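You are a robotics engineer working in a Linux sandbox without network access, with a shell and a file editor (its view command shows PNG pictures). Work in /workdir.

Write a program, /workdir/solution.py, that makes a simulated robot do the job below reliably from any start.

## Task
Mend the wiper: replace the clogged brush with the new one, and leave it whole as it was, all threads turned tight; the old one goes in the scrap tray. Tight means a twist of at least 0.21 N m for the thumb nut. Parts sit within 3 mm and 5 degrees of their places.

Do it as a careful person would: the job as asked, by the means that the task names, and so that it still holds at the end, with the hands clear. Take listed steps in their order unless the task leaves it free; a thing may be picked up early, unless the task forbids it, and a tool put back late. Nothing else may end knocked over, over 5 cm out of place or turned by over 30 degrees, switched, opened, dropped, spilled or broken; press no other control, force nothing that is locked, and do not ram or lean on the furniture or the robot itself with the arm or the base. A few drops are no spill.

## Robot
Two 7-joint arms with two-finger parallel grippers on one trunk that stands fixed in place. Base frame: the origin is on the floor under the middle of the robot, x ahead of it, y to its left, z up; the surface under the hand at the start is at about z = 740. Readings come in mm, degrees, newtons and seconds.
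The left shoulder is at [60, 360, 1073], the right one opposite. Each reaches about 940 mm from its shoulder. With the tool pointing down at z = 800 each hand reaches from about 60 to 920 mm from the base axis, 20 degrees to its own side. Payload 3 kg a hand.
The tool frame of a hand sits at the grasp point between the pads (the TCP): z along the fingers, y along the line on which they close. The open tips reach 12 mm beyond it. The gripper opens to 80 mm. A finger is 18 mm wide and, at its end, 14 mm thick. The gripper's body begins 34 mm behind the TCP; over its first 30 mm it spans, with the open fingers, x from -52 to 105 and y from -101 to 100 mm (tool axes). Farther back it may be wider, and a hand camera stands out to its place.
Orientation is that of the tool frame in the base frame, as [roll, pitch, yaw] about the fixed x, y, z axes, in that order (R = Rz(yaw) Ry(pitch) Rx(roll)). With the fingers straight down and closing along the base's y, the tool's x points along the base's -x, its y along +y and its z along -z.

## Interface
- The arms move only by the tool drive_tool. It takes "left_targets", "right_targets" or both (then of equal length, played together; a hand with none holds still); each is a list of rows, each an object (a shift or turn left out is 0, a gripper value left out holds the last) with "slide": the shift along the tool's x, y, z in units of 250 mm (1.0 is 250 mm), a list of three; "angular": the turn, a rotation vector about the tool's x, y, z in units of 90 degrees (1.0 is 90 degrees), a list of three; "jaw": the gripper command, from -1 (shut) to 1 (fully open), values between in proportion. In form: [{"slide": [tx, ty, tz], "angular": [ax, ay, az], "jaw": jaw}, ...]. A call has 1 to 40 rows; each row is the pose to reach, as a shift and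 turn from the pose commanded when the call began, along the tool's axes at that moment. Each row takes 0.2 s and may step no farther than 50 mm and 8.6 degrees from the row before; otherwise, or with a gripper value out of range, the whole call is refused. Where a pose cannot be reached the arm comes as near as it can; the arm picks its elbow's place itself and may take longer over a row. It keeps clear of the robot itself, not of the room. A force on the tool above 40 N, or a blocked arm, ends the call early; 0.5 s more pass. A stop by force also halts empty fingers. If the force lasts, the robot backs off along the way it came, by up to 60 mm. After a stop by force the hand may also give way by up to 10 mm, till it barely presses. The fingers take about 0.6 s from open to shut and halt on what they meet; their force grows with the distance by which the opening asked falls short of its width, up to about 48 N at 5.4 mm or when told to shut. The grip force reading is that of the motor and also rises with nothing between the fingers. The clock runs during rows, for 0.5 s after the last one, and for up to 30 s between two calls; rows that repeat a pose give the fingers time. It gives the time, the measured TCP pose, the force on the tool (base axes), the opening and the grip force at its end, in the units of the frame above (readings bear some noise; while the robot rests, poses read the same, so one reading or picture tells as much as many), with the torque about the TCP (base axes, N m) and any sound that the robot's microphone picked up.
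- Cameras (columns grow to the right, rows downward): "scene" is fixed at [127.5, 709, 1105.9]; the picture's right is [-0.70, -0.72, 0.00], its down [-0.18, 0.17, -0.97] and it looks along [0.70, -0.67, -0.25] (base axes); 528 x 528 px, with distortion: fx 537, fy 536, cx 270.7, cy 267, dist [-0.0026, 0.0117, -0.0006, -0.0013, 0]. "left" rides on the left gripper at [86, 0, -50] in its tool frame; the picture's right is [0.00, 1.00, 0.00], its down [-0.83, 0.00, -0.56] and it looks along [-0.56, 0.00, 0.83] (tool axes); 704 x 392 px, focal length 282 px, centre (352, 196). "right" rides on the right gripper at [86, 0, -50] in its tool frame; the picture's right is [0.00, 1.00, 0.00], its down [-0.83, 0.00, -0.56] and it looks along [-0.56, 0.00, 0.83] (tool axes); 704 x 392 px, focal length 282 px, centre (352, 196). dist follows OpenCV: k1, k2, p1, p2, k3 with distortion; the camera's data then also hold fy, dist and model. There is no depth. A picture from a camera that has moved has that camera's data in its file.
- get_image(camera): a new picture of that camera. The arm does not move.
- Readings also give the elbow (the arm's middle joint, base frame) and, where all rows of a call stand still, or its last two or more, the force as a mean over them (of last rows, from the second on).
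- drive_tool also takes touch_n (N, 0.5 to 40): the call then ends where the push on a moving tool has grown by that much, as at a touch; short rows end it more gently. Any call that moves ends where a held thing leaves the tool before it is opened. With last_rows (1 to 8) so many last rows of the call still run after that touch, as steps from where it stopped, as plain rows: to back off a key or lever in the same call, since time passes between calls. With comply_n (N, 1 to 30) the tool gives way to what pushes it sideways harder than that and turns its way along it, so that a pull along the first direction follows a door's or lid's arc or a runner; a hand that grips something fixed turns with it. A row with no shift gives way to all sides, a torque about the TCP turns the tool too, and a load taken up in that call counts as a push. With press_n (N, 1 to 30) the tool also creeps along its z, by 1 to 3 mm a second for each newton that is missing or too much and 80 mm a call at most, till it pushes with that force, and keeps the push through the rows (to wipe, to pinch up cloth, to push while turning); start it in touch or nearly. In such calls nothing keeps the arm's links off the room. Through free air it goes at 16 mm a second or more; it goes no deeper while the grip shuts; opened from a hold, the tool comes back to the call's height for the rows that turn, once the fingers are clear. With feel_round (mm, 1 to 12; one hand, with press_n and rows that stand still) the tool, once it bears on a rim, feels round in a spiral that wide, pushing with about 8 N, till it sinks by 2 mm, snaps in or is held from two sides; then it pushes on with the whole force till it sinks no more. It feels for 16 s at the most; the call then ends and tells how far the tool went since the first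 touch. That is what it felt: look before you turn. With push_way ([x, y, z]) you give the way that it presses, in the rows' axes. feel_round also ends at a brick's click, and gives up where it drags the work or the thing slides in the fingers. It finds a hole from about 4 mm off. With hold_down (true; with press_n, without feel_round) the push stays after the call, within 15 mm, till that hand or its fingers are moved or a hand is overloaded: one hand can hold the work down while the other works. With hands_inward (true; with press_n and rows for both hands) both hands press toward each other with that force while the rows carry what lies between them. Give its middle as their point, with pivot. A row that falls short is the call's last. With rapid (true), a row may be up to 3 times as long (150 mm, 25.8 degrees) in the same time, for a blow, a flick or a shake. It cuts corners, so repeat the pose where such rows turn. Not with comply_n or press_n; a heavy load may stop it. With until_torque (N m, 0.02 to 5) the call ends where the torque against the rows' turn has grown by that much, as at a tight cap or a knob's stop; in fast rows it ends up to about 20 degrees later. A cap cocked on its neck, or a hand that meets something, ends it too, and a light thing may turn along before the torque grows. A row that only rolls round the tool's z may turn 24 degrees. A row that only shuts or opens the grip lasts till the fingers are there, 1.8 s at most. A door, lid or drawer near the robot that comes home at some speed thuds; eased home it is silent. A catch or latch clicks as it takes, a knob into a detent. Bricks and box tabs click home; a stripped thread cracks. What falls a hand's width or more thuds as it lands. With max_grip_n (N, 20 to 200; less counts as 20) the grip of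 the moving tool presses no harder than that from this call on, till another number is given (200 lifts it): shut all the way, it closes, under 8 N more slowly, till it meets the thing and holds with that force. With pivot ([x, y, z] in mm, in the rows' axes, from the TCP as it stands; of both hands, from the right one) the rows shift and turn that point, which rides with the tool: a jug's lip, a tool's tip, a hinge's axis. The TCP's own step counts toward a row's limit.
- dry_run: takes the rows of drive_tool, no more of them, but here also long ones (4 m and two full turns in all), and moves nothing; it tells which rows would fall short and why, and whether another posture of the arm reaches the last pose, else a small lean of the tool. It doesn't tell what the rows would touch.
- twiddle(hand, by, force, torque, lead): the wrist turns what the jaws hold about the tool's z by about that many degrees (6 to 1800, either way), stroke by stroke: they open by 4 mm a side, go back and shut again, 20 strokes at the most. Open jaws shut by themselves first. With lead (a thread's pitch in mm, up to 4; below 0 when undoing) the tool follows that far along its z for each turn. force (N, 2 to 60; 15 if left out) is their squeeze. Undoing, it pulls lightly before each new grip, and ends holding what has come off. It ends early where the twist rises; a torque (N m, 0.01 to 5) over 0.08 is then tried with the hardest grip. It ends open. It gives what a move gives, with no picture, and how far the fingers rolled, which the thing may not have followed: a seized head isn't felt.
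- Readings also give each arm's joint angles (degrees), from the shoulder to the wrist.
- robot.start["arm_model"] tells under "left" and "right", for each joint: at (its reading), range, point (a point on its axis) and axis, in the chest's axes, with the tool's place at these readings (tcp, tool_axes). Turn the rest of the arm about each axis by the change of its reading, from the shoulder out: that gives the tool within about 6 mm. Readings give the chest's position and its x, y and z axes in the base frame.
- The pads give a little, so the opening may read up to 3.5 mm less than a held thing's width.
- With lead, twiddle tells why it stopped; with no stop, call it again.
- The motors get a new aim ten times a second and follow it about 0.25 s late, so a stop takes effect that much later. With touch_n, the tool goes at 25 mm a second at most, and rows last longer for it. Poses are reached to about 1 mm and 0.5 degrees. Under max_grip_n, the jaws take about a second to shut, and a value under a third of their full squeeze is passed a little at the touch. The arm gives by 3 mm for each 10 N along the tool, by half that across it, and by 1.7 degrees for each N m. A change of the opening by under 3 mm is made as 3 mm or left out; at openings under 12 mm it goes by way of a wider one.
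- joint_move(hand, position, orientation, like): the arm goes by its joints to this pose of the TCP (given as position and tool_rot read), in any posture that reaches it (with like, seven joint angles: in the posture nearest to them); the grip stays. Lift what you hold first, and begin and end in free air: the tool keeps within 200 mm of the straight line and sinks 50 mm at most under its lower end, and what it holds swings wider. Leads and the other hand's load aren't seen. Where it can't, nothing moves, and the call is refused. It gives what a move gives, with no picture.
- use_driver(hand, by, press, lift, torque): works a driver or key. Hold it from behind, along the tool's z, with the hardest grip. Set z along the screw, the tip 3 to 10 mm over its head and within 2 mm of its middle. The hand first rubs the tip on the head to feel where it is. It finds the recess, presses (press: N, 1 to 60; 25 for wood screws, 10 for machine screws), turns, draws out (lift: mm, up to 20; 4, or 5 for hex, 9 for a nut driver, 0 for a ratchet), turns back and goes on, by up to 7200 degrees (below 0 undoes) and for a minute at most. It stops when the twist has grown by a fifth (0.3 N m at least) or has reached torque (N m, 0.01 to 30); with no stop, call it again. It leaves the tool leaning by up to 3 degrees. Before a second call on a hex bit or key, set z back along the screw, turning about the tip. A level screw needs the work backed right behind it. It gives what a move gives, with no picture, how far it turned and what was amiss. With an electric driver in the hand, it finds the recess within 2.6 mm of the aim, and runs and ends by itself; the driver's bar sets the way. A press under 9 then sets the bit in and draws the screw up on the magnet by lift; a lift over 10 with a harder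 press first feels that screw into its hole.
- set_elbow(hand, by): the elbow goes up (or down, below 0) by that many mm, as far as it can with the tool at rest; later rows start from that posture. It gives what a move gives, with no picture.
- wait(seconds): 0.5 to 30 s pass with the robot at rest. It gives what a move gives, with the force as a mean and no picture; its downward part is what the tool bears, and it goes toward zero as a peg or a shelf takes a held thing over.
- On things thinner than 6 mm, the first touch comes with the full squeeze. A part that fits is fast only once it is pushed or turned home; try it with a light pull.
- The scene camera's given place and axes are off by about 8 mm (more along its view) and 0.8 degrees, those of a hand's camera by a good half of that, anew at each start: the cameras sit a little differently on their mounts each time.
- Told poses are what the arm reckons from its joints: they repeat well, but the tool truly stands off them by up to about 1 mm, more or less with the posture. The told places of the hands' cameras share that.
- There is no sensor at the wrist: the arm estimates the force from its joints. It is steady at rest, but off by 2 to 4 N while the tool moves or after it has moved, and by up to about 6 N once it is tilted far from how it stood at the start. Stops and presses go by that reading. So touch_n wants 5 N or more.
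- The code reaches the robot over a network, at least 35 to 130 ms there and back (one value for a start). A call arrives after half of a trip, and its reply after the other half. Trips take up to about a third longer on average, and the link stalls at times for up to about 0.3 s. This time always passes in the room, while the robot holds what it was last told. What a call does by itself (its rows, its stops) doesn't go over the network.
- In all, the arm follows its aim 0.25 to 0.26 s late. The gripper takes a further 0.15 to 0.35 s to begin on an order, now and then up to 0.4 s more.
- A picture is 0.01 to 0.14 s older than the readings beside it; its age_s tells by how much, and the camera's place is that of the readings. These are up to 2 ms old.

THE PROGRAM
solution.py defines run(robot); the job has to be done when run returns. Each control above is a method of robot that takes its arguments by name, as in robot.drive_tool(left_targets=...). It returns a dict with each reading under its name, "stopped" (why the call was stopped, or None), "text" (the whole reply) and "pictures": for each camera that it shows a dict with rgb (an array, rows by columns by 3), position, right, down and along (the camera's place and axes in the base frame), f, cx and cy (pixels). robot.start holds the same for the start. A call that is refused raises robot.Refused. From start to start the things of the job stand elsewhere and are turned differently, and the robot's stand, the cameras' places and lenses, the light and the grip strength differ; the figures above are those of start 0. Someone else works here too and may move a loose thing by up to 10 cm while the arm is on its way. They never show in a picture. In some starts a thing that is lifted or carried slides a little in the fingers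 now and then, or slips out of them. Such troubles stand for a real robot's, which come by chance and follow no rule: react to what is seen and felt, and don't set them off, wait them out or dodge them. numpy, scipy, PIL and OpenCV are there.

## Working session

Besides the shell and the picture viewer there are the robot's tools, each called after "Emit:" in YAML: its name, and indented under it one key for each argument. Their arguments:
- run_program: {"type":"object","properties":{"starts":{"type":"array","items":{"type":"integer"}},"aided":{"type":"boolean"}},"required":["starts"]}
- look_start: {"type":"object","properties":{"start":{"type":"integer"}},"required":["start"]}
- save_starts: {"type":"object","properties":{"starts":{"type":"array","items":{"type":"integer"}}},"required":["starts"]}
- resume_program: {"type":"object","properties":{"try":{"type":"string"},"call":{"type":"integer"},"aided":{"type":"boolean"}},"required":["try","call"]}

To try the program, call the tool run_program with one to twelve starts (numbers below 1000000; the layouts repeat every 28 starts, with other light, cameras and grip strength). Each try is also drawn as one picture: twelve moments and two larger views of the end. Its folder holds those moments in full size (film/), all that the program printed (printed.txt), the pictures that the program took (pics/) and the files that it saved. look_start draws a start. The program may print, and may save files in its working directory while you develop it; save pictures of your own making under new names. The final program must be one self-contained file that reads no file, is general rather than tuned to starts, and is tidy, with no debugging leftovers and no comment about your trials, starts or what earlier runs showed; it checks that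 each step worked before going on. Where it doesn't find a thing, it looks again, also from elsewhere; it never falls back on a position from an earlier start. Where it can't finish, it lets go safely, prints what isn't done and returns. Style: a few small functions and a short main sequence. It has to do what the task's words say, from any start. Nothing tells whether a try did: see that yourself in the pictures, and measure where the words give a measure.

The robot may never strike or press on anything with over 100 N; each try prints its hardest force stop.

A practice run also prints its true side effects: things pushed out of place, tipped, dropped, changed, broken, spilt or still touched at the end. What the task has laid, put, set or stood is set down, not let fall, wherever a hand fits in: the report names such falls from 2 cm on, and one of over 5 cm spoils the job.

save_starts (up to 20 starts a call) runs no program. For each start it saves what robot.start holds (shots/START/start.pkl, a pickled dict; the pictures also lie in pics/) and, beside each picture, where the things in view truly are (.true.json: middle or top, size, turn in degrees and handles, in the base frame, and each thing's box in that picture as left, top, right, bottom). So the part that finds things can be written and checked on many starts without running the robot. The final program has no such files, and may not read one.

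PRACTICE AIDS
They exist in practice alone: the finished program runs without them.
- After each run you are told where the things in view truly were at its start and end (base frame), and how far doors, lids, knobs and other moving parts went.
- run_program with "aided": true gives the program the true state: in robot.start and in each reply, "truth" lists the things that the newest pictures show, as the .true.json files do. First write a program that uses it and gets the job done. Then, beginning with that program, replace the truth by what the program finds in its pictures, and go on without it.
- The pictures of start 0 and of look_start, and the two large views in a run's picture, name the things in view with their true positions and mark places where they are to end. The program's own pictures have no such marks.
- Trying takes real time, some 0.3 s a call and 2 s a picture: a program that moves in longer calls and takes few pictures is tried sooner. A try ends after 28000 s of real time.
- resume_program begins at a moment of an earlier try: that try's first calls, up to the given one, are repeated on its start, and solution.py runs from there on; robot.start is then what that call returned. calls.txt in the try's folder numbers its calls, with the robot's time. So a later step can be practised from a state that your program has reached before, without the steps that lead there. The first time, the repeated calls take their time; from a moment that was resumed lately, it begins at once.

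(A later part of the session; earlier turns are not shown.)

```bash
cd /workdir; ls; ls dev; cat dev/vis.py
```

```text
dev
pics
runs
shots
solution.py
start0
aided.py
arm.py
ds.py
he.pkl
lg.sh
lib.py
mont.py
pk.py
slides.py
t1.py
t2.py
t3.py
t4.py
t5.py
t6.py
t7.py
t8.py
t9.py
vis.py
x1.py
x2.py
"""Replaces the wiper's clogged brush, guided by the two hand cameras.

Every thing is a small model of boxes and rods whose edges are laid on the pictures.
Lengths are in mm and angles in degrees; places are 4 x 4 frames.
"""
import itertools
from collections import namedtuple

import cv2
import numpy as np
from numpy.linalg import inv, norm
from scipy.ndimage import gaussian_filter1d
from scipy.spatial import cKDTree
from scipy.spatial.transform import Rotation


# ---------------------------------------------------------------- frames and solids

def nudge(six):
    """The frames for rows of x, y, z, yaw, pitch and roll."""
    six = np.asarray(six, float)
    frames = np.tile(np.eye(4), six.shape[:-1] + (1, 1))
    frames[..., :3, :3] = Rotation.from_euler("ZYX", six[..., 3:], degrees=True).as_matrix()
    frames[..., :3, 3] = six[..., :3]
    return frames


def pose(x=0, y=0, z=0, yaw=0, pitch=0, roll=0):
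    return nudge([x, y, z, yaw, pitch, roll])


def carry(frames, points):
    return points @ frames[..., :3, :3].swapaxes(-1, -2) + frames[..., None, :3, 3]


def heading(frame):
    return np.degrees(np.arctan2(-frame[0, 1], frame[1, 1]))


def grid(ranges, steps):
    axes = [np.arange(-int(r / s), int(r / s) + 1) * s for r, s in zip(ranges, steps)]
    return np.stack(np.meshgrid(*axes), -1).reshape(-1, len(axes))


Solid = namedtuple("Solid", "round middle half drawn")


def box(x, y, z, drawn=True):
    """A box between pairs of bounds; a single number makes it flat along that axis."""
    bounds = np.array([np.broadcast_to(pair, 2) for pair in (x, y, z)], float)
    return Solid(False, bounds.mean(1), np.ptp(bounds, axis=1) / 2, drawn)


def rod(radius, z, y=0):
    return box((-radius, radius), (y - radius, y + radius), z)._replace(round=True)


def moved(solids, by):
    return [solid._replace(middle=solid.middle + by) for solid in solids]


def outline(solid, eye, gap):
    """Points on a solid's edges, their directions, and how many of their two faces look toward eye."""
    half, eye, rows, lines = solid.half, eye - solid.middle, [], []
    signs = [(1, -1) if extent else (1,) for extent in half]
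    if solid.round:
        angle = np.linspace(0, 2 * np.pi, int(3 * np.pi * half[0] / gap), endpoint=False)
        out = np.c_[np.cos(angle), np.sin(angle), 0 * angle]
        for level in signs[2]:
            faces = 1 * (out @ eye > half[0]) + (level * eye[2] > half[2])
            rows.append(np.c_[(out + [0, 0, level]) * half, np.cross([0, 0, 1], out), faces])
        aside = np.arccos(half[0] / max(norm(eye[:2]), half[0]))
        for angle in np.arctan2(eye[1], eye[0]) + np.array([aside, -aside]):
            lines.append((half * [np.cos(angle), np.sin(angle), 0], 2, 1))
    else:
        for axis in range(3):
            for corner in itertools.product(*signs[:axis], (0,), *signs[axis + 1:]):
                lines.append((half * corner, axis, np.sum(eye * corner > half)))
    for middle, axis, faces in lines:
        count = int(2 * half[axis] / gap)
        way = np.tile(np.eye(3)[axis], (count, 1))
        along = (np.arange(count) + 0.5 - count / 2) * gap
        rows.append(np.c_[middle + way * along[:, None], way, [faces] * count])
    rows = np.vstack(rows)
    return rows[:, :3] + solid.middle, rows[:, 3:6], rows[:, 6] if half.all() else np.ones(len(rows))


def hides(solid, eye, points):
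    """Which of the points the solid covers, seen from eye."""
    half = np.maximum(solid.half - 0.1, 0)
    start, ray = points - solid.middle, eye - points + 1e-9
    ends = np.sort([(-half - start) / ray, (half - start) / ray], axis=0)
    enter, leave = ends[0].max(1), ends[1].min(1)
    if solid.round:
        flat = (ray[:, :2] ** 2).sum(1)
        nearest = -(start[:, :2] * ray[:, :2]).sum(1) / flat
        chord = np.sqrt(np.maximum(nearest ** 2 - ((start[:, :2] ** 2).sum(1) - half[0] ** 2) / flat, 0))
        enter, leave = np.maximum(enter, nearest - chord), np.minimum(leave, nearest + chord)
    return np.maximum(enter, 0) < np.minimum(leave, 1)


# ---------------------------------------------------------------- shapes
# The wiper's frame is under its middle, with x to its back. A part's frame is on its underside,
# on the axis of its bore or midway between its two holes.

STUD, TIP = 36, 124
BODY = [box((-58.9, 58.9), (-84.4, 84.4), 13.6), box((-21.2, 21.2), (-59.4, 59.4), 49.5),
        box(-22.5, (-35, 35), (23.1, 41.1)), box((-21, 21), (-59, 59), (0, 49), drawn=False),
        box((-11.9, 11.9), (-59.8, 59.8), (50, 58)), box((12, 55.3), (-13, 13), 54.5),
        box((-11.9, 11.9), (-59.8, 59.8), (58, 70)), rod(3.8, (50, 122), STUD), rod(3.8, (50, 122), -STUD)]
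BRUSH = [box((-11.9, 11.9), (-59.8, 59.8), (0, 12)), rod(4.5, 12, STUD), rod(4.5, 12, -STUD),
         box((-45, -12), (-27, 27), (0, 12.5), drawn=False)]
SLEEVE = [rod(11.9, (0.5, 19.5)), rod(4.4, 19)]
GUARD = [box((-34, 27.9), (-60, 60), (0, 4.5)), box((-34, -29.5), (-19.8, 19.8), (4.5, 25.5)),
         rod(4.5, 4.5, STUD), rod(4.5, 4.5, -STUD)]
NUT = [rod(13.6, (6.1, 15.9)), rod(7.4, (0.3, 6.1)), rod(5.3, 15.9), rod(4.2, 14.9)]
PARTS_TRAY = [box((-73.5, 73.5), (-133.5, 133.5), 12)]
SCRAP_TRAY = [box((-63.5, 63.5), (-98.5, 98.5), 30)]
CAMERA = pose(86.2, 0, -50.45, yaw=90, roll=-34.2)


def fingers(width):
    """Boxes round the two fingers, in the tool's frame."""
    return [box((-10, 10), side * (width / 2 + np.array(y)), z) for side in (1, -1)
            for y, z in (((1, 17), (-13, 13)), ((4, 32), (-30, -2)), ((12, 70), (-60, -15)))]


def pad_edges(width):
    """The clean edges of the two black pads, in the tool's frame."""
    return [box(x, side * (width / 2 + np.array(y)), z) for side in (1, -1)
            for x, y, z in ((9, (1, 9), 9.94), (-9, (1, 9), -7.42), (9, 9.44, (-6, 9)))]


# ---------------------------------------------------------------- seeing

class View:
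    """A hand camera's picture. Pixels and directions in it are complex numbers."""

    def __init__(self, picture, width, mount):
        self.image = np.asarray(picture["rgb"], np.float32)
        self.focal, self.centre = picture["f"], complex(picture["cx"], picture["cy"])
        self.told = pose(*picture["position"])
        axes = np.transpose([picture[name] for name in ("right", "down", "along")])
        self.told[:3, :3] = Rotation.from_matrix(axes).as_matrix()
        self.camera, self.tool, self.width = self.told @ mount, self.told @ inv(CAMERA), width
        soft = cv2.GaussianBlur(self.image, (0, 0), 1.0)
        self.tint = soft / np.median(soft, axis=(0, 1))
        shade = np.log(soft + 30)
        slope = cv2.Sobel(shade, -1, 1, 0) + 1j * cv2.Sobel(shade, -1, 0, 1)
        twice = (slope ** 2).sum(2)
        field = cv2.GaussianBlur(np.dstack([twice.real, twice.imag, (abs(slope) ** 2).sum(2)]), (0, 0), 1.0)
        self.grain = (field[..., 0] + 1j * field[..., 1]) / (field[..., 2] + 0.08)

    def pixels(self, places, points):
        seen = carry(inv(self.camera) @ places, points)
        return (seen[..., 0] + 1j * seen[..., 1]) / np.maximum(seen[..., 2], 1) * self.focal + self.centre

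    def project(self, places, points, ways):
        """The pixels of edge points, and the edges' normals there in pixels per mm."""
        at = self.pixels(places, points)
        return at, 1j * (self.pixels(places, points + ways) - at) + 1e-9

    def read(self, layer, at):
        """A layer's values at these pixels, and which of them lie in the picture."""
        row, column = np.rint(at.imag).astype(int), np.rint(at.real).astype(int)
        rows, columns = np.clip(row, 3, layer.shape[0] - 4), np.clip(column, 3, layer.shape[1] - 4)
        return layer[rows, columns], (rows == row) & (columns == column)

    def edges(self, solids, place, covers):
        """The points and directions of those edges of a thing that show, each well apart from the next."""
        eye = (inv(place) @ self.camera)[:3, 3]
        gap = np.clip(norm(eye - solids[0].middle) / 70, 1.5, 4)
        points, ways, faces = map(np.concatenate, zip(*[outline(s, eye, gap) for s in solids if s.drawn]))
        at, normals = self.project(place, points, ways)
        keep = self.read(self.grain, at)[1] & (abs(normals) * gap > 1) & (faces > 0)
        for others, other_place in [(solids, place), *covers]:
            into = inv(other_place) @ place
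            for solid in others:
                keep[keep] = ~hides(solid, carry(into, eye), carry(into, points[keep]))
        points, ways, faces, at, normals = (a[keep] for a in (points, ways, faces, at, normals / abs(normals)))
        a, b = cKDTree(np.c_[at.real, at.imag]).query_pairs(4.5, output_type="ndarray").T
        twins = (abs((normals[a] / normals[b]).real) > 0.9) & (abs(((at[a] - at[b]) / normals[a]).real) > 0.6)
        doubtful = np.r_[a[twins & (faces[a] >= faces[b])], b[twins & (faces[b] >= faces[a])]]
        return np.delete(points, doubtful, 0), np.delete(ways, doubtful, 0)

    def match(self, places, points, ways):
        """For each place, how well these edges lie on edges of the picture (0 to 1)."""
        every, scores = 1 + len(points) // 200, []
        for some in np.array_split(places, 1 + len(places) // 2000):
            at, normals = self.project(some, points[::every], ways[::every])
            grain, inside = self.read(self.grain, at)
            scores.append(((grain * normals.conj() / normals).real * inside).sum(1) / (at.shape[1] + 5))
        return np.concatenate(scores)

    def snap(self, at, normals, reach):
        """The sharpest step or line of colour near each pixel, along its normal, and how clear it is."""
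        if not len(at):
            return at, np.zeros(0)
        steps, profile = np.arange(-reach - 3, reach + 3.1, 0.5), 0
        for aside in (-1.5j, -0.5j, 0.5j, 1.5j):
            taps = (at[:, None] + (steps + aside) * normals[:, None]).astype(np.complex64)
            profile += cv2.remap(self.image, np.dstack([taps.real, taps.imag]), None, cv2.INTER_CUBIC,
                                 borderMode=cv2.BORDER_REPLICATE) / 4
        light = profile ** 2 / (2 * profile.mean((1, 2), keepdims=True) + 10)
        slope, curve = (gaussian_filter1d(light, 1.6, axis=1, order=k, truncate=6)[:, 5:-5] for k in (1, 2))
        energy = 2 * np.sqrt((slope ** 2 + 2.8 * curve ** 2).sum(2))
        before, here, after, steps = energy[:, :-2], energy[:, 1:-1], energy[:, 2:], steps[6:-6]
        peaks = np.sqrt(here) * ((here > before) & (here >= after)) * np.exp(-0.7 * (steps / reach) ** 2)
        best = np.arange(len(at)), peaks.argmax(1)
        bend = np.maximum(2 * here[best] - before[best] - after[best], 1e-3)
        offset = steps[best[1]] + np.clip(0.25 * (after[best] - before[best]) / bend, -0.5, 0.5)
        return at + offset * normals, (peaks[best] > 0) * here[best] ** 2 / (here[best] ** 2 + 36)


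def fit(sights, start, slack, reaches=(4, 3, 2, 2)):
    """The parameters x that lay edges best on pictures; sights(x) lists view, solids, place and covers."""
    x, pull = np.array(start, float), 1 / np.square(slack)

    def misses(x):
        return np.concatenate([clear * ((view.pixels(place, points) - found) / normals).real
                               for (view, _, place, _), (points, normals, found, clear) in zip(sights(x), seen)])

    for reach in reaches:
        seen = []
        for view, solids, place, covers in sights(x):
            points, ways = view.edges(solids, place, covers)
            at, normals = view.project(place, points, ways)
            seen.append((points, normals / abs(normals), *view.snap(at, normals / abs(normals), reach)))
        base, change = misses(x), np.zeros(len(x))
        slopes = np.array([misses(x + step) - base for step in np.eye(len(x)) / 100]) * 100
        for _ in range(8):
            trusted = slopes / (1 + ((base + change @ slopes) * 3.5 / reach) ** 2)
            change = np.linalg.solve(trusted @ slopes.T + np.diag(pull), pull * (start - x) - trusted @ base)
        x += change
    return x


def settle(view, solids, place, about, ranges, slack, covers):
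    """Seeks a thing near place by shifts and turns in the frame about; gives its place and how well it fits."""
    rest = inv(about) @ place
    step = norm(carry(place, solids[0].middle) - view.camera[:3, 3]) / 130
    trials = grid(ranges, [step] * 3 + [1.5 * step] * 3)
    start = trials[view.match(about @ nudge(trials) @ rest, *view.edges(solids, place, covers)).argmax()]
    place = about @ nudge(fit(lambda x: [(view, solids, about @ nudge(x) @ rest, covers)], start, slack)) @ rest
    return place, view.match(place[None], *view.edges(solids, place, covers))[0]
```

```bash
cd /workdir; cat dev/arm.py; cat dev/ds.py; cat dev/t9.py
```

```text
DOWN = pose(pitch=180)


def up(height):
    return pose((0, 0, height))


def heading(frame):
    return np.degrees(np.arctan2(-frame[0, 1], frame[1, 1]))


def row(step, jaw=None):
    turn = Rotation.from_matrix(step[:3, :3]).as_rotvec(degrees=True)
    result = {"slide": (step[:3, 3] / 250).tolist(), "angular": (turn / 90).tolist()}
    return result if jaw is None else {**result, "jaw": jaw / 40 - 1}


class Hand:
    def __init__(self, robot, side):
        self.robot, self.side, self.sign = robot, side, 1 if side == "left" else -1
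        self.mount = np.eye(4)
        self.read(robot.start)

    def read(self, reply):
        roll, pitch, yaw = reply[self.side + "_tool_rot"]
        self.tool = pose(reply[self.side + "_position"], yaw, pitch, roll)
        self.width = reply[self.side + "_grip_width"]
        self.twist = reply[self.side + "_wrist_torque"][2]
        self.reply = reply
        return reply["stopped"]

    def drive(self, rows, **options):
        return self.read(self.robot.drive_tool(**{self.side + "_targets": rows}, **options))

    def wind(self, frame):
        """The frame's heading, within the range that the wrist turns through."""
        return (heading(frame) + 180 + 60 * self.sign) % 360 - 180 - 60 * self.sign

    def go(self, target, jaw=None, step=45, **options):
        """Moves in a straight line; tells why it stopped short, if it did."""
        start, first, last = self.tool, self.wind(self.tool), self.wind(target)
        leans = [(pose(yaw=-yaw) @ frame)[:3, :3] for yaw, frame in ((first, start), (last, target))]
        lean = Rotation.from_matrix(leans[1] @ leans[0].T).as_rotvec()
        way = target[:3, 3] - start[:3, 3]
        count = int(max(np.linalg.norm(way) / step, (abs(last - first) + np.degrees(np.linalg.norm(lean))) / 8)) + 1
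        path = []
        for share in np.linspace(0, 1, count + 1):
            path.append(pose(start[:3, 3] + share * way, first + share * (last - first)))
            path[-1][:3, :3] = path[-1][:3, :3] @ Rotation.from_rotvec(share * lean).as_matrix() @ leans[0]
        for begin in range(0, count, 20):
            stopped = self.drive([row(inv(path[begin]) @ frame, jaw) for frame in path[begin + 1:begin + 21]], **options)
            if stopped:
                return stopped

    def look(self):
        reply = self.reply2 = self.robot.get_image(camera=self.side)
        view = View(reply["pictures"][self.side], self.tool, self.width)
        view.camera = view.told @ self.mount
        return view
import pickle, glob, numpy as np, cv2
from vis import *
np.set_printoptions(suppress=True, precision=2, linewidth=170)
STARTS=[0,1,2,3,6,8,12,19,20,23]
HE=pickle.load(open('/workdir/dev/he.pkl','rb'))
def load(f,mount=np.eye(4)):
    d=pickle.load(open(f,'rb'))
    v=View(d['pic'],d['width'],d.get('mount',mount)); v.truth=d.get('truth') or []; v.side=d.get('side'); v.name=f; v.rgb=d['pic']['rgb']; v.d=d
    if isinstance(v.truth,dict): v.truth=v.truth['things']
    v.fing=[(fingers(v.width),v.tool)]
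    return v
def shot(s,side):
    import json
    d=pickle.load(open('/workdir/shots/%d/start.pkl'%s,'rb'))
    v=View(d['pictures'][side],80,np.eye(4)); v.rgb=d['pictures'][side]['rgb']; v.name='%d/%s'%(s,side); v.side=side
    T=json.load(open('/workdir/shots/%d/pics/000_%s.true.json'%(s,side))); v.truth=T['things'] if isinstance(T,dict) else T
    v.fing=[(fingers(v.width),v.tool)]
    return v
def loadc(f,s):
    v=load(f)
    if (s,v.side) not in HE: return None
    v.camera=v.told@nudge(HE[s,v.side]);return v
def files(s,pat='*',run='009'): return sorted(glob.glob('/workdir/runs/%s_start%d/p*_%s.pkl'%(run,s,pat)))
def true(v,name,near=None):
    c=[t for t in v.truth if t['name']==name]
    if near is not None: c.sort(key=lambda t:np.linalg.norm(np.array(t['centre'][:2])-near[:2]))
    return c[0] if c else None
def draw(v,items,sc=3,crop=None):
    im=cv2.resize(v.rgb[:,:,::-1],None,fx=sc,fy=sc,interpolation=cv2.INTER_CUBIC)
    allp=[]
    for k,(solids,place,*cov) in enumerate(items):
        p,n=v.edges(solids,place,cov[0] if cov else ())
        uv=v.pixels(place,p); uv=np.c_[uv.real,uv.imag]; allp.append(uv)
        for u in uv: cv2.circle(im,tuple(np.round(((u+.5)*sc-.5)*16).astype(int)),16,[(0,0,255),(0,255,0),(255,0,0),(255,0,255)][k%4],-1,cv2.LINE_AA,4)
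    if crop is None:
        a=np.vstack(allp+[np.zeros((0,2))])
        crop=(*np.maximum(a.min(0)-12,0),*(a.max(0)+12)) if len(a) else (0,0,704,392)
    a,b,c,d=(np.array(crop)*sc).astype(int)
    im=np.ascontiguousarray(im[b:d,a:c][::-1,::-1])
    cv2.putText(im,'/'.join(v.name.split('/')[-2:]),(5,14),0,0.45,(0,255,255),1)
    return im
def mont(ims,cols,out='/tmp/a.png'):
    H=max(i.shape[0] for i in ims);W=max(i.shape[1] for i in ims)
    ims=[cv2.copyMakeBorder(i,0,H-i.shape[0],0,W-i.shape[1],0) for i in ims]
    while len(ims)%cols: ims.append(np.zeros_like(ims[0]))
    cv2.imwrite(out,np.vstack([np.hstack(ims[i:i+cols]) for i in range(0,len(ims),cols)]))
def tpose(t):
    n=t['name'];P=pose(*t['centre'],t['yaw']+90)
    return P@pose(*{'wiper block':(0,0,-62),'brush':(15.5,0,-6),'clogged brush':(15.5,0,-6),'finger guard':(3,0,-13),'thumb nut':(0,0,-8),'spacer sleeve':(0,0,-10),'parts tray':(0,0,-6),'scrap tray':(0,0,-15)}[n])
SOL={'brush':BRUSH,'clogged brush':BRUSH,'finger guard':GUARD,'thumb nut':NUT,'spacer sleeve':SLEEVE}
SEAT={'brush':70,'clogged brush':70,'finger guard':102.2,'thumb nut':106.8,'spacer sleeve':82.1}
def scene(v):
    W=tpose(true(v,'wiper block'));sol=list(BODY);held=None
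    for t in v.truth:
        if t['name'] not in SOL: continue
        P=tpose(t);q=(inv(W)@P)[:3,3]
        isheld=v.width<60 and np.linalg.norm(np.array(t['centre'])-v.tool[:3,3])<(35 if 'guard' in t['name'] or 'brush' in t['name'] else 14) and any(k in v.name for k in('grip','held','hover','_in','pick','tight')) and t['name'].split()[-1] in v.name.replace('old','brush').replace('new','brush')
        if isheld: held=t
        elif abs(q[0])<3 and abs(q[1])<40 and abs(q[2]-SEAT[t['name']])<2.5:
            sol+=moved(SOL[t['name']],[0,36*np.round(q[1]/36),SEAT[t['name']]])
    return W,sol,held
def six(P): return np.r_[P[:3,3],Rotation.from_matrix(P[:3,:3]).as_euler('ZYX',degrees=True)]
from ds import *
import time
def pads(d): return [box(x, side * (40 + np.array(y)), z) for side in (1, -1) for x, y, z in ((9, (1, 9), d[0]), (-9, (1, 9), d[1]), (9, d[2], (-5, 9)))]
d=np.array([9.9,-4.8,9.4])
rng=np.random.default_rng(0)
ses=[]
for s in STARTS:
    fs=files(s,'cal')
    for i in range(0,len(fs),5):
        vs=[load(f) for f in fs[i:i+5]];W,sol,_=scene(vs[0]);ses.append((s,vs,W,sol))
def calib(vs,W,sol,mount,reaches,usepads=True):
    def sights(x):
        for v in vs: v.camera=v.told@mount@nudge(x[4:])
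        return [(v,sol,W@pose(*x[:4]),v.fing) for v in vs]+[(v,pads(d),v.tool,[]) for v in vs if usepads]
    x=fit(sights,np.zeros(10),[10,10,10,5,5,5,5,1,1,1],reaches);sights(x)
    return W@pose(*x[:4]),mount@nudge(x[4:])
out={}
for it in range(2):
  R=[]
  for s,vs,W,sol in ses:
    v=vs[0];v.camera=v.told;t0=time.time()
    P,sc=settle(v,pads(d),v.tool,v.told,[14,14,20,0,0,0],[5,5,8,.01,.01,.01],[])
    M0=inv(v.told)@v.tool@inv(P)@v.told
    W0,_=settle(load(v.name,M0),sol,W@pose(*rng.normal(0,3,2)),W,[12,12,0,4,0,0],[5,5,3,3,.01,.01],v.fing)
    W1,M=calib(vs,W0,sol,M0,(8,6,4,3,2,2))
    W2,M2=calib(vs,W1,sol,M,(3,2,2,2,2),False)
    r=[]
    for v in vs:
        for j,so in enumerate(pads(d)):
            p,w=v.edges([so],v.tool,[]);at,n=v.project(v.tool,p,w);n/=abs(n);f,c=v.snap(at,n,5)
            step=np.array([[0,0,1],[0,0,1],[0,1 if j<3 else -1,0]][j%3]);r.append(np.median(((f-at)/n).real/((v.pixels(v.tool,p+step)-at)/n).real))
    r=np.median(np.reshape(r,(-1,3)),0);R.append(r)
    for v in vs: v.camera=v.told@M
    out[s,v.side]=six(M)
    if it: print(s,v.side,'%.2f'%sc,six(M0)[:3]-six(M)[:3],six(inv(W)@W1)[:4],six(inv(W1)@W2)[:4],six(M),r,np.array([v.match(W1[None],*v.edges(sol,W1,v.fing))[0] for v in vs]).min().round(2))
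  d=d+np.median(R,0);print(d)
pickle.dump(out,open('he.pkl','wb'))
```

```bash
cd /workdir; cat dev/lib.py; cat dev/aided.py; cat dev/pk.py; cat dev/lg.sh
```

```text
import numpy as np, cv2, pickle
np.set_printoptions(suppress=True)
_LOG = open("log.txt", "w", buffering=1)
import builtins
def print(*a): builtins.print(*a, file=_LOG)
from scipy.spatial.transform import Rotation as Rot

DOWN = np.diag([-1.0, 1.0, -1.0])
def rz(a): return Rot.from_euler('z', a, degrees=True).as_matrix()
def ry(a): return Rot.from_euler('y', a, degrees=True).as_matrix()
def rx(a): return Rot.from_euler('x', a, degrees=True).as_matrix()

class Arm:
    def __init__(s, robot, side):
        s.robot, s.side = robot, side
        s.take(robot.start); s.sync()
    def take(s, r):
        s.r = r
        s.pos = np.array(r[s.side + '_position'], float)
        s.rot = Rot.from_euler('xyz', r[s.side + '_tool_rot'], degrees=True).as_matrix()
        s.force = np.array(r[s.side + '_force'], float)
        s.torque = np.array(r[s.side + '_wrist_torque'], float)
        s.width = r[s.side + '_grip_width']
        return r
    def sync(s):
        s.cp, s.cr = s.pos.copy(), s.rot.copy()
    def rows(s, pos, rot, step=45, ang=8, jaw=None, hold=0):
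        d = s.cr.T @ (np.array(pos, float) - s.cp)
        w = Rot.from_matrix(s.cr.T @ rot).as_rotvec(degrees=True)
        n = int(max(1, np.ceil(np.linalg.norm(d) / step), np.ceil(np.linalg.norm(w) / ang)))
        out = []
        for k in list(range(1, n + 1)) + [n] * hold:
            row = dict(slide=list(d * k / n / 250), angular=list(w * k / n / 90))
            if jaw is not None: row['jaw'] = jaw / 40 - 1
            out.append(row)
        return out
    def go(s, pos=None, rot=None, step=45, ang=8, jaw=None, hold=0, **kw):
        pos = s.cp if pos is None else np.array(pos, float)
        rot = s.cr if rot is None else rot
        r = s.take(s.robot.drive_tool(**{s.side + '_targets': s.rows(pos, rot, step, ang, jaw, hold)}, **kw))
        if r['stopped'] or kw.get('press_n') or kw.get('comply_n') or np.linalg.norm(s.pos-pos)>6: s.sync()
        else: s.cp, s.cr = pos.copy(), rot.copy()
        s.extra(r)
        print('go', np.round(pos, 1), '->', s.pos, r[s.side + '_tool_rot'], 'F', s.force, 'T', s.torque, 'w', s.width, r[s.side+'_gripper_force'], 't', r['time_s'])
        return r
    def look(s, name=None):
        r = s.robot.get_image(camera=s.side)
        p = r['pictures'][s.side]
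        if name:
            pickle.dump(dict(pic=p, pos=s.pos, rot=s.rot, truth=r.get('truth'), width=s.width), open(name + '.pkl', 'wb'))
        return p
    def aim(s, target, dist, rot):
        along = rot @ np.array([-0.563, 0, 0.8265])
        cam = np.array(target, float) - along * dist
        return s.go(cam - rot @ np.array([86, 0, -50.]), rot)
    def extra(s, r):
        for l in r['text'].split('\n'):
            if not l.startswith(('left_', 'right_', 'chest', 'time_s', 'left joints', 'right joints', 'stops so far')): print('   >>', l)
    def call(s, name, **kw):
        r = s.take(getattr(s.robot, name)(**kw)); s.sync(); s.extra(r)
        print(name, {k: v for k, v in kw.items() if 'targets' not in k}, '->', s.pos, r[s.side + '_tool_rot'], 'F', s.force, 'T', s.torque, 'w', s.width, r[s.side+'_gripper_force'], 't', r['time_s'])
        return r
    def truth(s, *names):
        r = s.robot.get_image(camera=s.side)
        T = r['truth']
        T = T['things'] if isinstance(T, dict) else T
        for t in T:
            if any(n in t['name'] for n in names): print('   TRUE', {k: v for k, v in t.items() if k not in ('box',)})
        return T
    def thing(s, name, near=None):
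        r = s.robot.get_image(camera=s.side)
        T = r['truth']
        T = T['things'] if isinstance(T, dict) else T
        c = [t for t in T if t['name'] == name]
        if near is not None: c.sort(key=lambda t: np.linalg.norm(np.array(t['centre'][:2]) - near[:2]))
        return c[0] if c else None
    def snap(s, name):
        r = s.robot.get_image(camera=s.side)
        T = r.get('truth') or []
        T = T['things'] if isinstance(T, dict) else T
        pickle.dump(dict(pic=r['pictures'][s.side], pos=s.pos, rot=s.rot, truth=T, width=s.width, side=s.side), open(name + '.pkl', 'wb'))
        return T
def show(T, *names):
    for t in T:
        if any(n in t['name'] for n in names): print('   TRUE', t['name'], t.get('centre'), t['yaw'], t.get('tilt'))
import time
def stretch(side, pos, rot):
    sh = np.array([60, 360 if side == 'left' else -360, 1073.])
    v = np.array(pos) - 207 * rot[:, 2] - sh
    al = v @ rot[:, 2]
    return np.hypot(np.linalg.norm(v - al * rot[:, 2]) - 88, al)

def stroke_rows(total, dz=0, lo=36):
    n = int(np.ceil(abs(total) / 23.5))
    rows = [dict(jaw=-1)]
    rows += [dict(angular=[0, 0, -total * k / n / 90]) for k in range(1, n + 1)]
    rows += [dict(angular=[0, 0, -total / 90], jaw=lo / 40 - 1)]
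    rows += [dict(angular=[0, 0, -total * k / n / 90]) for k in range(n - 1, -1, -1)]
    return rows

class Stop(Exception): pass
class Job:
    def __init__(s, robot):
        s.robot = robot
        s.A = {k: Arm(robot, k) for k in ('left', 'right')}
        s.T = {}; s.n = 0
        T = robot.start['truth']; s.upd(T['things'] if isinstance(T, dict) else T)
        s.cur = None
    def upd(s, T):
        for n in set(t['name'] for t in T): s.T[n] = [t for t in T if t['name'] == n]
    def snap(s, a, tag, *names):
        s.n += 1
        T = a.snap('p%03d_%s' % (s.n, tag)); s.upd(T); print('## snap', s.n, tag, a.pos); show(T, *names)
        if any(w in tag for w in ('held', 'hover', 'pick')) and a.width < 2:
            a.go([a.pos[0] - 20, a.pos[1], 950], jaw=80); T = a.snap('lost'); show(T, '')
            raise Stop('lost at ' + tag)
    def get(s, name, near=None):
        c = s.T[name]
        if near is not None: c = sorted(c, key=lambda t: np.linalg.norm(np.array(t['centre'][:2]) - near[:2]))
        return np.array(c[0]['centre']), c[0]['yaw'] + 90
    def use(s, side):
        if s.cur != side:
            o = s.A['right' if side == 'left' else 'left']
            sg = 1 if o.side == 'left' else -1
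            o.go([o.cp[0], o.cp[1], max(o.cp[2], 960)])
            s.fly(o, [520, sg * 440, 1000], 0)
        s.cur = side
        return s.A[side]
    def fly(s, a, pos, yaw, lean=np.eye(3), **kw):
        y0 = getattr(a, 'yaw', 0)
        if abs(yaw - y0) > 120:
            a.go((a.cp + pos) / 2, rz((yaw + y0) / 2) @ DOWN)
        a.yaw = yaw
        return a.go(pos, lean @ rz(yaw) @ DOWN, **kw)
    def over(s, a, pos, yaw, lean=np.eye(3), zt=915, **kw):
        if a.cp[2] < zt - 1: a.go([a.cp[0], a.cp[1], zt])
        s.fly(a, [pos[0], pos[1], max(zt, pos[2])], yaw, lean, **kw)
        if pos[2] < zt: a.go(pos)
    def stud(s, k):
        c, yaw = s.get('wiper block')
        return np.array([c[0], c[1], 0]) + rz(yaw) @ [0, 36 * k, 0]
    def side_for(s, p):
        return 'left' if stretch('left', p, DOWN) < 706 else 'right'
    def sector(s, k): return (-25, 85) if k > 0 else (-85, 25)
    def put(s, a, p, z, tag, jaw, *names):
        s.over(a, [p[0], p[1], z + 15], a.yaw if tag == 'guard' else 0, lean=getattr(a, 'lean', np.eye(3)))
        s.snap(a, tag + '_held2', *names)
        a.go([p[0], p[1], z - 5], step=10, touch_n=5)
        a.go(jaw=jaw, hold=1)
        a.go(a.cp + [0, 0, 45]); s.snap(a, tag + '_put', *names)

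def up(z): return np.array([0, 0, z])

def run(robot):
    try: work(robot)
    except Stop as e: builtins.print('STOP', e)
def work(robot):
    J = Job(robot)
    y0 = J.stud(0)[1]
    tray, _ = J.get('parts tray')
    spots = {('nut', -1): tray + [-40, -100, 0], ('sleeve', -1): tray + [20, -100, 0], ('nut', 1): tray + [-40, -45, 0], ('sleeve', 1): tray + [20, -45, 0]}
    gspot = tray + [-25, 55, 0]
    sides = {k: J.side_for(J.stud(k) + up(862)) for k in (1, -1)}
    seen = set()
    def calib(a):
        if a.side in seen: return
        seen.add(a.side); c = J.stud(0); sg = 1 if a.side == 'left' else -1
        for yaw, d, z, t in [(0, -70, 960, 0), (60, 0, 900, 0), (-60, 0, 900, 0), (0, -60, 910, -30), (0, -20, 895, 0)]:
            p = c + rz(yaw) @ [d, 0, z]; R = ry(t) @ rz(yaw) @ DOWN
            while stretch(a.side, p, R) > 700: p = p + [-5, sg * 4, 0]
            J.fly(a, p, yaw, ry(t), jaw=80); J.snap(a, 'cal', 'block')
    # nuts off
    for k in (1, -1):
        a = J.use(sides[k]); calib(a)
        lo, hi = J.sector(k)
        J.over(a, J.stud(k) + up(890), lo, jaw=36); J.snap(a, 'nut_over', 'block')
        z = 862
        for i in range(6):
            a.go(J.stud(k) + up(z), rz(lo) @ DOWN, step=15)
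            a.call('drive_tool', **{a.side + '_targets': stroke_rows(hi - lo) * 3})
            z += 1.25 * 330 / 360
        for i in range(8):
            a.go(J.stud(k) + up(869), rz(lo) @ DOWN)
            a.go(jaw=0, hold=1)
            a.go(J.stud(k) + up(870), rz(hi) @ DOWN); a.yaw = hi
            r = a.go(a.cp + up(18), step=10, touch_n=6); J.snap(a, 'nut_grip', 'nut', 'block')
            if not r['stopped']: break
            a.go(jaw=36)
        else: raise Stop('nut not free')
        a.go(a.cp + up(20)); J.snap(a, 'nut_held', 'nut')
        J.put(a, spots['nut', k], 759, 'nut', 40, 'nut')
    # guard off
    a = J.use('left')
    g, yaw = J.get('finger guard')
    GL = rx(-12)
    J.over(a, g + [-28, 0, 50], 90, GL, jaw=30); J.snap(a, 'guard_over', 'guard')
    g, yaw = J.get('finger guard')
    a.go(g + [-28.5, 0, 8], step=15); a.go(jaw=0, hold=1); J.snap(a, 'guard_grip', 'guard')
    a.go(a.cp + up(28), step=10, touch_n=10)
    a.go(a.cp + up(25)); J.snap(a, 'guard_held', 'guard', 'sleeve')
    a.lean = GL
    J.put(a, gspot, 765, 'guard', 30, 'guard'); a.lean = np.eye(3)
    # sleeves off
    for k in (1, -1):
        a = J.use(sides[k])
        J.over(a, J.stud(k) + up(890), 0, jaw=40); J.snap(a, 'sleeve_over', 'sleeve', 'block')
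        a.go(J.stud(k) + up(837), step=20); a.go(jaw=0, hold=1); J.snap(a, 'sleeve_grip', 'sleeve')
        a.go(a.cp + up(48), step=10, touch_n=10)
        a.go(a.cp + up(15)); J.snap(a, 'sleeve_held', 'sleeve')
        J.put(a, spots['sleeve', k], 759, 'sleeve', 40, 'sleeve')
    # old brush
    BL = ry(-20)
    a = J.use('right'); calib(a)
    J.over(a, J.stud(0) + [-30, 0, 915], 180, BL, jaw=70); J.snap(a, 'old_over', 'clogged')
    b, yaw = J.get('clogged brush')
    a.go(b + [-14, 0, 4], step=20, touch_n=8); a.go(jaw=0, hold=1); J.snap(a, 'old_grip', 'clogged')
    a.go(a.cp + up(60), step=10, touch_n=10)
    a.go(a.cp + up(15)); J.snap(a, 'old_held', 'clogged', 'bar')
    c, _ = J.get('scrap tray')
    J.over(a, c + [-14, 0, 50], 180, BL); J.snap(a, 'old_held2', 'clogged', 'scrap tray')
    c, _ = J.get('scrap tray')
    a.go(c + [-14, 0, -5], step=15, touch_n=5); a.go(jaw=66, hold=1)
    a.go(a.cp + up(60)); J.snap(a, 'old_put', 'clogged')
    # new brush
    a = J.use('left')
    b, yaw = J.get('brush')
    J.over(a, b + rz(yaw) @ [-14, 0, 70], yaw - 180, rz(yaw) @ BL @ rz(-yaw), jaw=70); J.snap(a, 'new_over', 'brush')
    b, yaw = J.get('brush')
    J.fly(a, b + rz(yaw) @ [-14, 0, 35], yaw - 180, rz(yaw) @ BL @ rz(-yaw))
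    a.go(b + rz(yaw) @ [-14, 0, 9.5], step=10, touch_n=6); a.go(jaw=0, hold=1); J.snap(a, 'new_grip', 'brush')
    J.over(a, J.stud(0) + [-55, 0, 895], -180, BL); J.snap(a, 'new_held', 'brush', 'block')
    def insert(a, name, target, zhover, zend, tag, off=np.zeros(3)):
        c, yaw = J.get(name, a.pos)
        d = target - c; d[2] = 0
        a.go(a.cp + d); a.go(a.cp + up(zhover - c[2])); J.snap(a, tag + '_hover', name)
        c, yaw = J.get(name, a.pos)
        d = target - c; d[2] = zend - c[2] - 3
        a.go(a.cp + d * [1, 1, 0])
        a.go(a.cp + d * [0, 0, 1], step=10, touch_n=8); J.snap(a, tag + '_in', name, 'block')
        c, yaw = J.get(name, a.pos)
        if c[2] > zend + 2.5: raise Stop('not in: ' + tag)
    insert(a, 'brush', J.stud(0) + [-15.5, 0, 0], 876, 816, 'new')
    a.go(jaw=66, hold=1); a.go(a.cp + up(80)); J.snap(a, 'new_done', 'brush')
    def fetch(a, name, spot, z, tag, jaw):
        J.over(a, [spot[0] - 10, spot[1], 820], 0, jaw=jaw); J.snap(a, tag + '_look', name)
        c, _ = J.get(name, spot)
        a.go([c[0], c[1], 790]); a.go([c[0], c[1], z], step=15); a.go(jaw=0, hold=1); J.snap(a, tag + '_pick', name)
    for k in (1, -1):
        a = J.use(sides[k])
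        fetch(a, 'spacer sleeve', spots['sleeve', k], 759, 'sleeve', 44)
        J.over(a, J.stud(k) + [0, 0, 895], 0); J.snap(a, 'sleeve_held3', 'sleeve')
        insert(a, 'spacer sleeve', J.stud(k), 880, 832, 'sleeve')
        a.go(jaw=40, hold=1); a.go(a.cp + up(55)); J.snap(a, 'sleeve_done', 'sleeve')
    a = J.use('left')
    J.over(a, gspot + up(80), 90, GL, jaw=30); J.snap(a, 'guard_look', 'guard')
    g, yaw = J.get('finger guard')
    J.fly(a, g + rz(yaw) @ [-28.5, 0, 35], 90 + yaw, rz(yaw) @ GL @ rz(-yaw))
    a.go(g + rz(yaw) @ [-28.5, 0, 8], step=15); a.go(jaw=0, hold=1); J.snap(a, 'guard_pick', 'guard')
    J.over(a, J.stud(0) + [-75, 0, 905], 90, GL); J.snap(a, 'guard_held3', 'guard')
    insert(a, 'finger guard', J.stud(0) + [-3, 0, 0], 883, 855, 'guard')
    a.go(jaw=30, hold=1); a.go(a.cp + up(45)); J.snap(a, 'guard_done', 'guard')
    for k in (1, -1):
        a = J.use(sides[k])
        lo, hi = J.sector(k)
        fetch(a, 'thumb nut', spots['nut', k], 759, 'nut', 44)
        J.over(a, J.stud(k) + [0, 0, 895], hi); J.snap(a, 'nut_held3', 'nut')
        insert(a, 'thumb nut', J.stud(k), 878, 862, 'nut')
        z = a.pos[2]
        for i in range(5):
            a.go(J.stud(k) + up(z), rz(hi) @ DOWN, step=15)
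            a.call('drive_tool', **{a.side + '_targets': stroke_rows(lo - hi) * 3})
            z -= 1.25 * 330 / 360
            J.snap(a, 'nut_turn', 'nut')
        for i in range(8):
            a.go(J.stud(k) + up(862.5), rz(hi) @ DOWN)
            a.go(jaw=0, hold=1)
            r = a.go(rot=rz(lo) @ DOWN, ang=4, until_torque=0.3)
            a.call('wait', seconds=0.5)
            if r['stopped']: break
            a.go(jaw=36)
            a.go(rot=rz(hi) @ DOWN)
        J.snap(a, 'nut_tight', 'nut', 'block')
        a.go(jaw=36, hold=1); a.go(a.cp + up(45)); J.snap(a, 'nut_done', 'nut', 'block')
    a.go(a.cp + [-60, 0, 60])
import sys,cv2,numpy as np,pickle
# usage: pk.py out scale cols crop(x0,y0,x1,y1 or -) files...
out,sc,cols,crop=sys.argv[1],float(sys.argv[2]),int(sys.argv[3]),sys.argv[4]
ims=[]
for f in sys.argv[5:]:
    im=(pickle.load(open(f,'rb'))['pic']['rgb'][:,:,::-1] if f.endswith('pkl') else cv2.imread(f))
    if im.shape[:2]==(392,704): im=im[::-1,::-1]
    if crop!='-':
        a,b,c,d=map(int,crop.split(','));im=im[b:d,a:c]
    im=cv2.resize(np.ascontiguousarray(im),None,fx=sc,fy=sc,interpolation=cv2.INTER_CUBIC)
    cv2.putText(im,'/'.join(f.replace('/pics','').split('/')[-2:]),(5,14),0,0.45,(0,0,255),1); ims.append(im)
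H=max(i.shape[0] for i in ims);W=max(i.shape[1] for i in ims)
ims=[cv2.copyMakeBorder(i,0,H-i.shape[0],0,W-i.shape[1],0) for i in ims]
while len(ims)%cols: ims.append(np.zeros_like(ims[0]))
cv2.imwrite(out,np.vstack([np.hstack(ims[i:i+cols]) for i in range(0,len(ims),cols)]))
#!/bin/bash
# lg.sh run from to
sed -n "/$2/,/$3/p" runs/$1/log.txt | sed -E 's/the commanded pose.*//; s/the force on the tool changed by as much as was asked/TOUCH/; s/\.0\b//g; s/ +/ /g; s/\[ /[/g' | cut -c1-150 | head -${4:-60}
```

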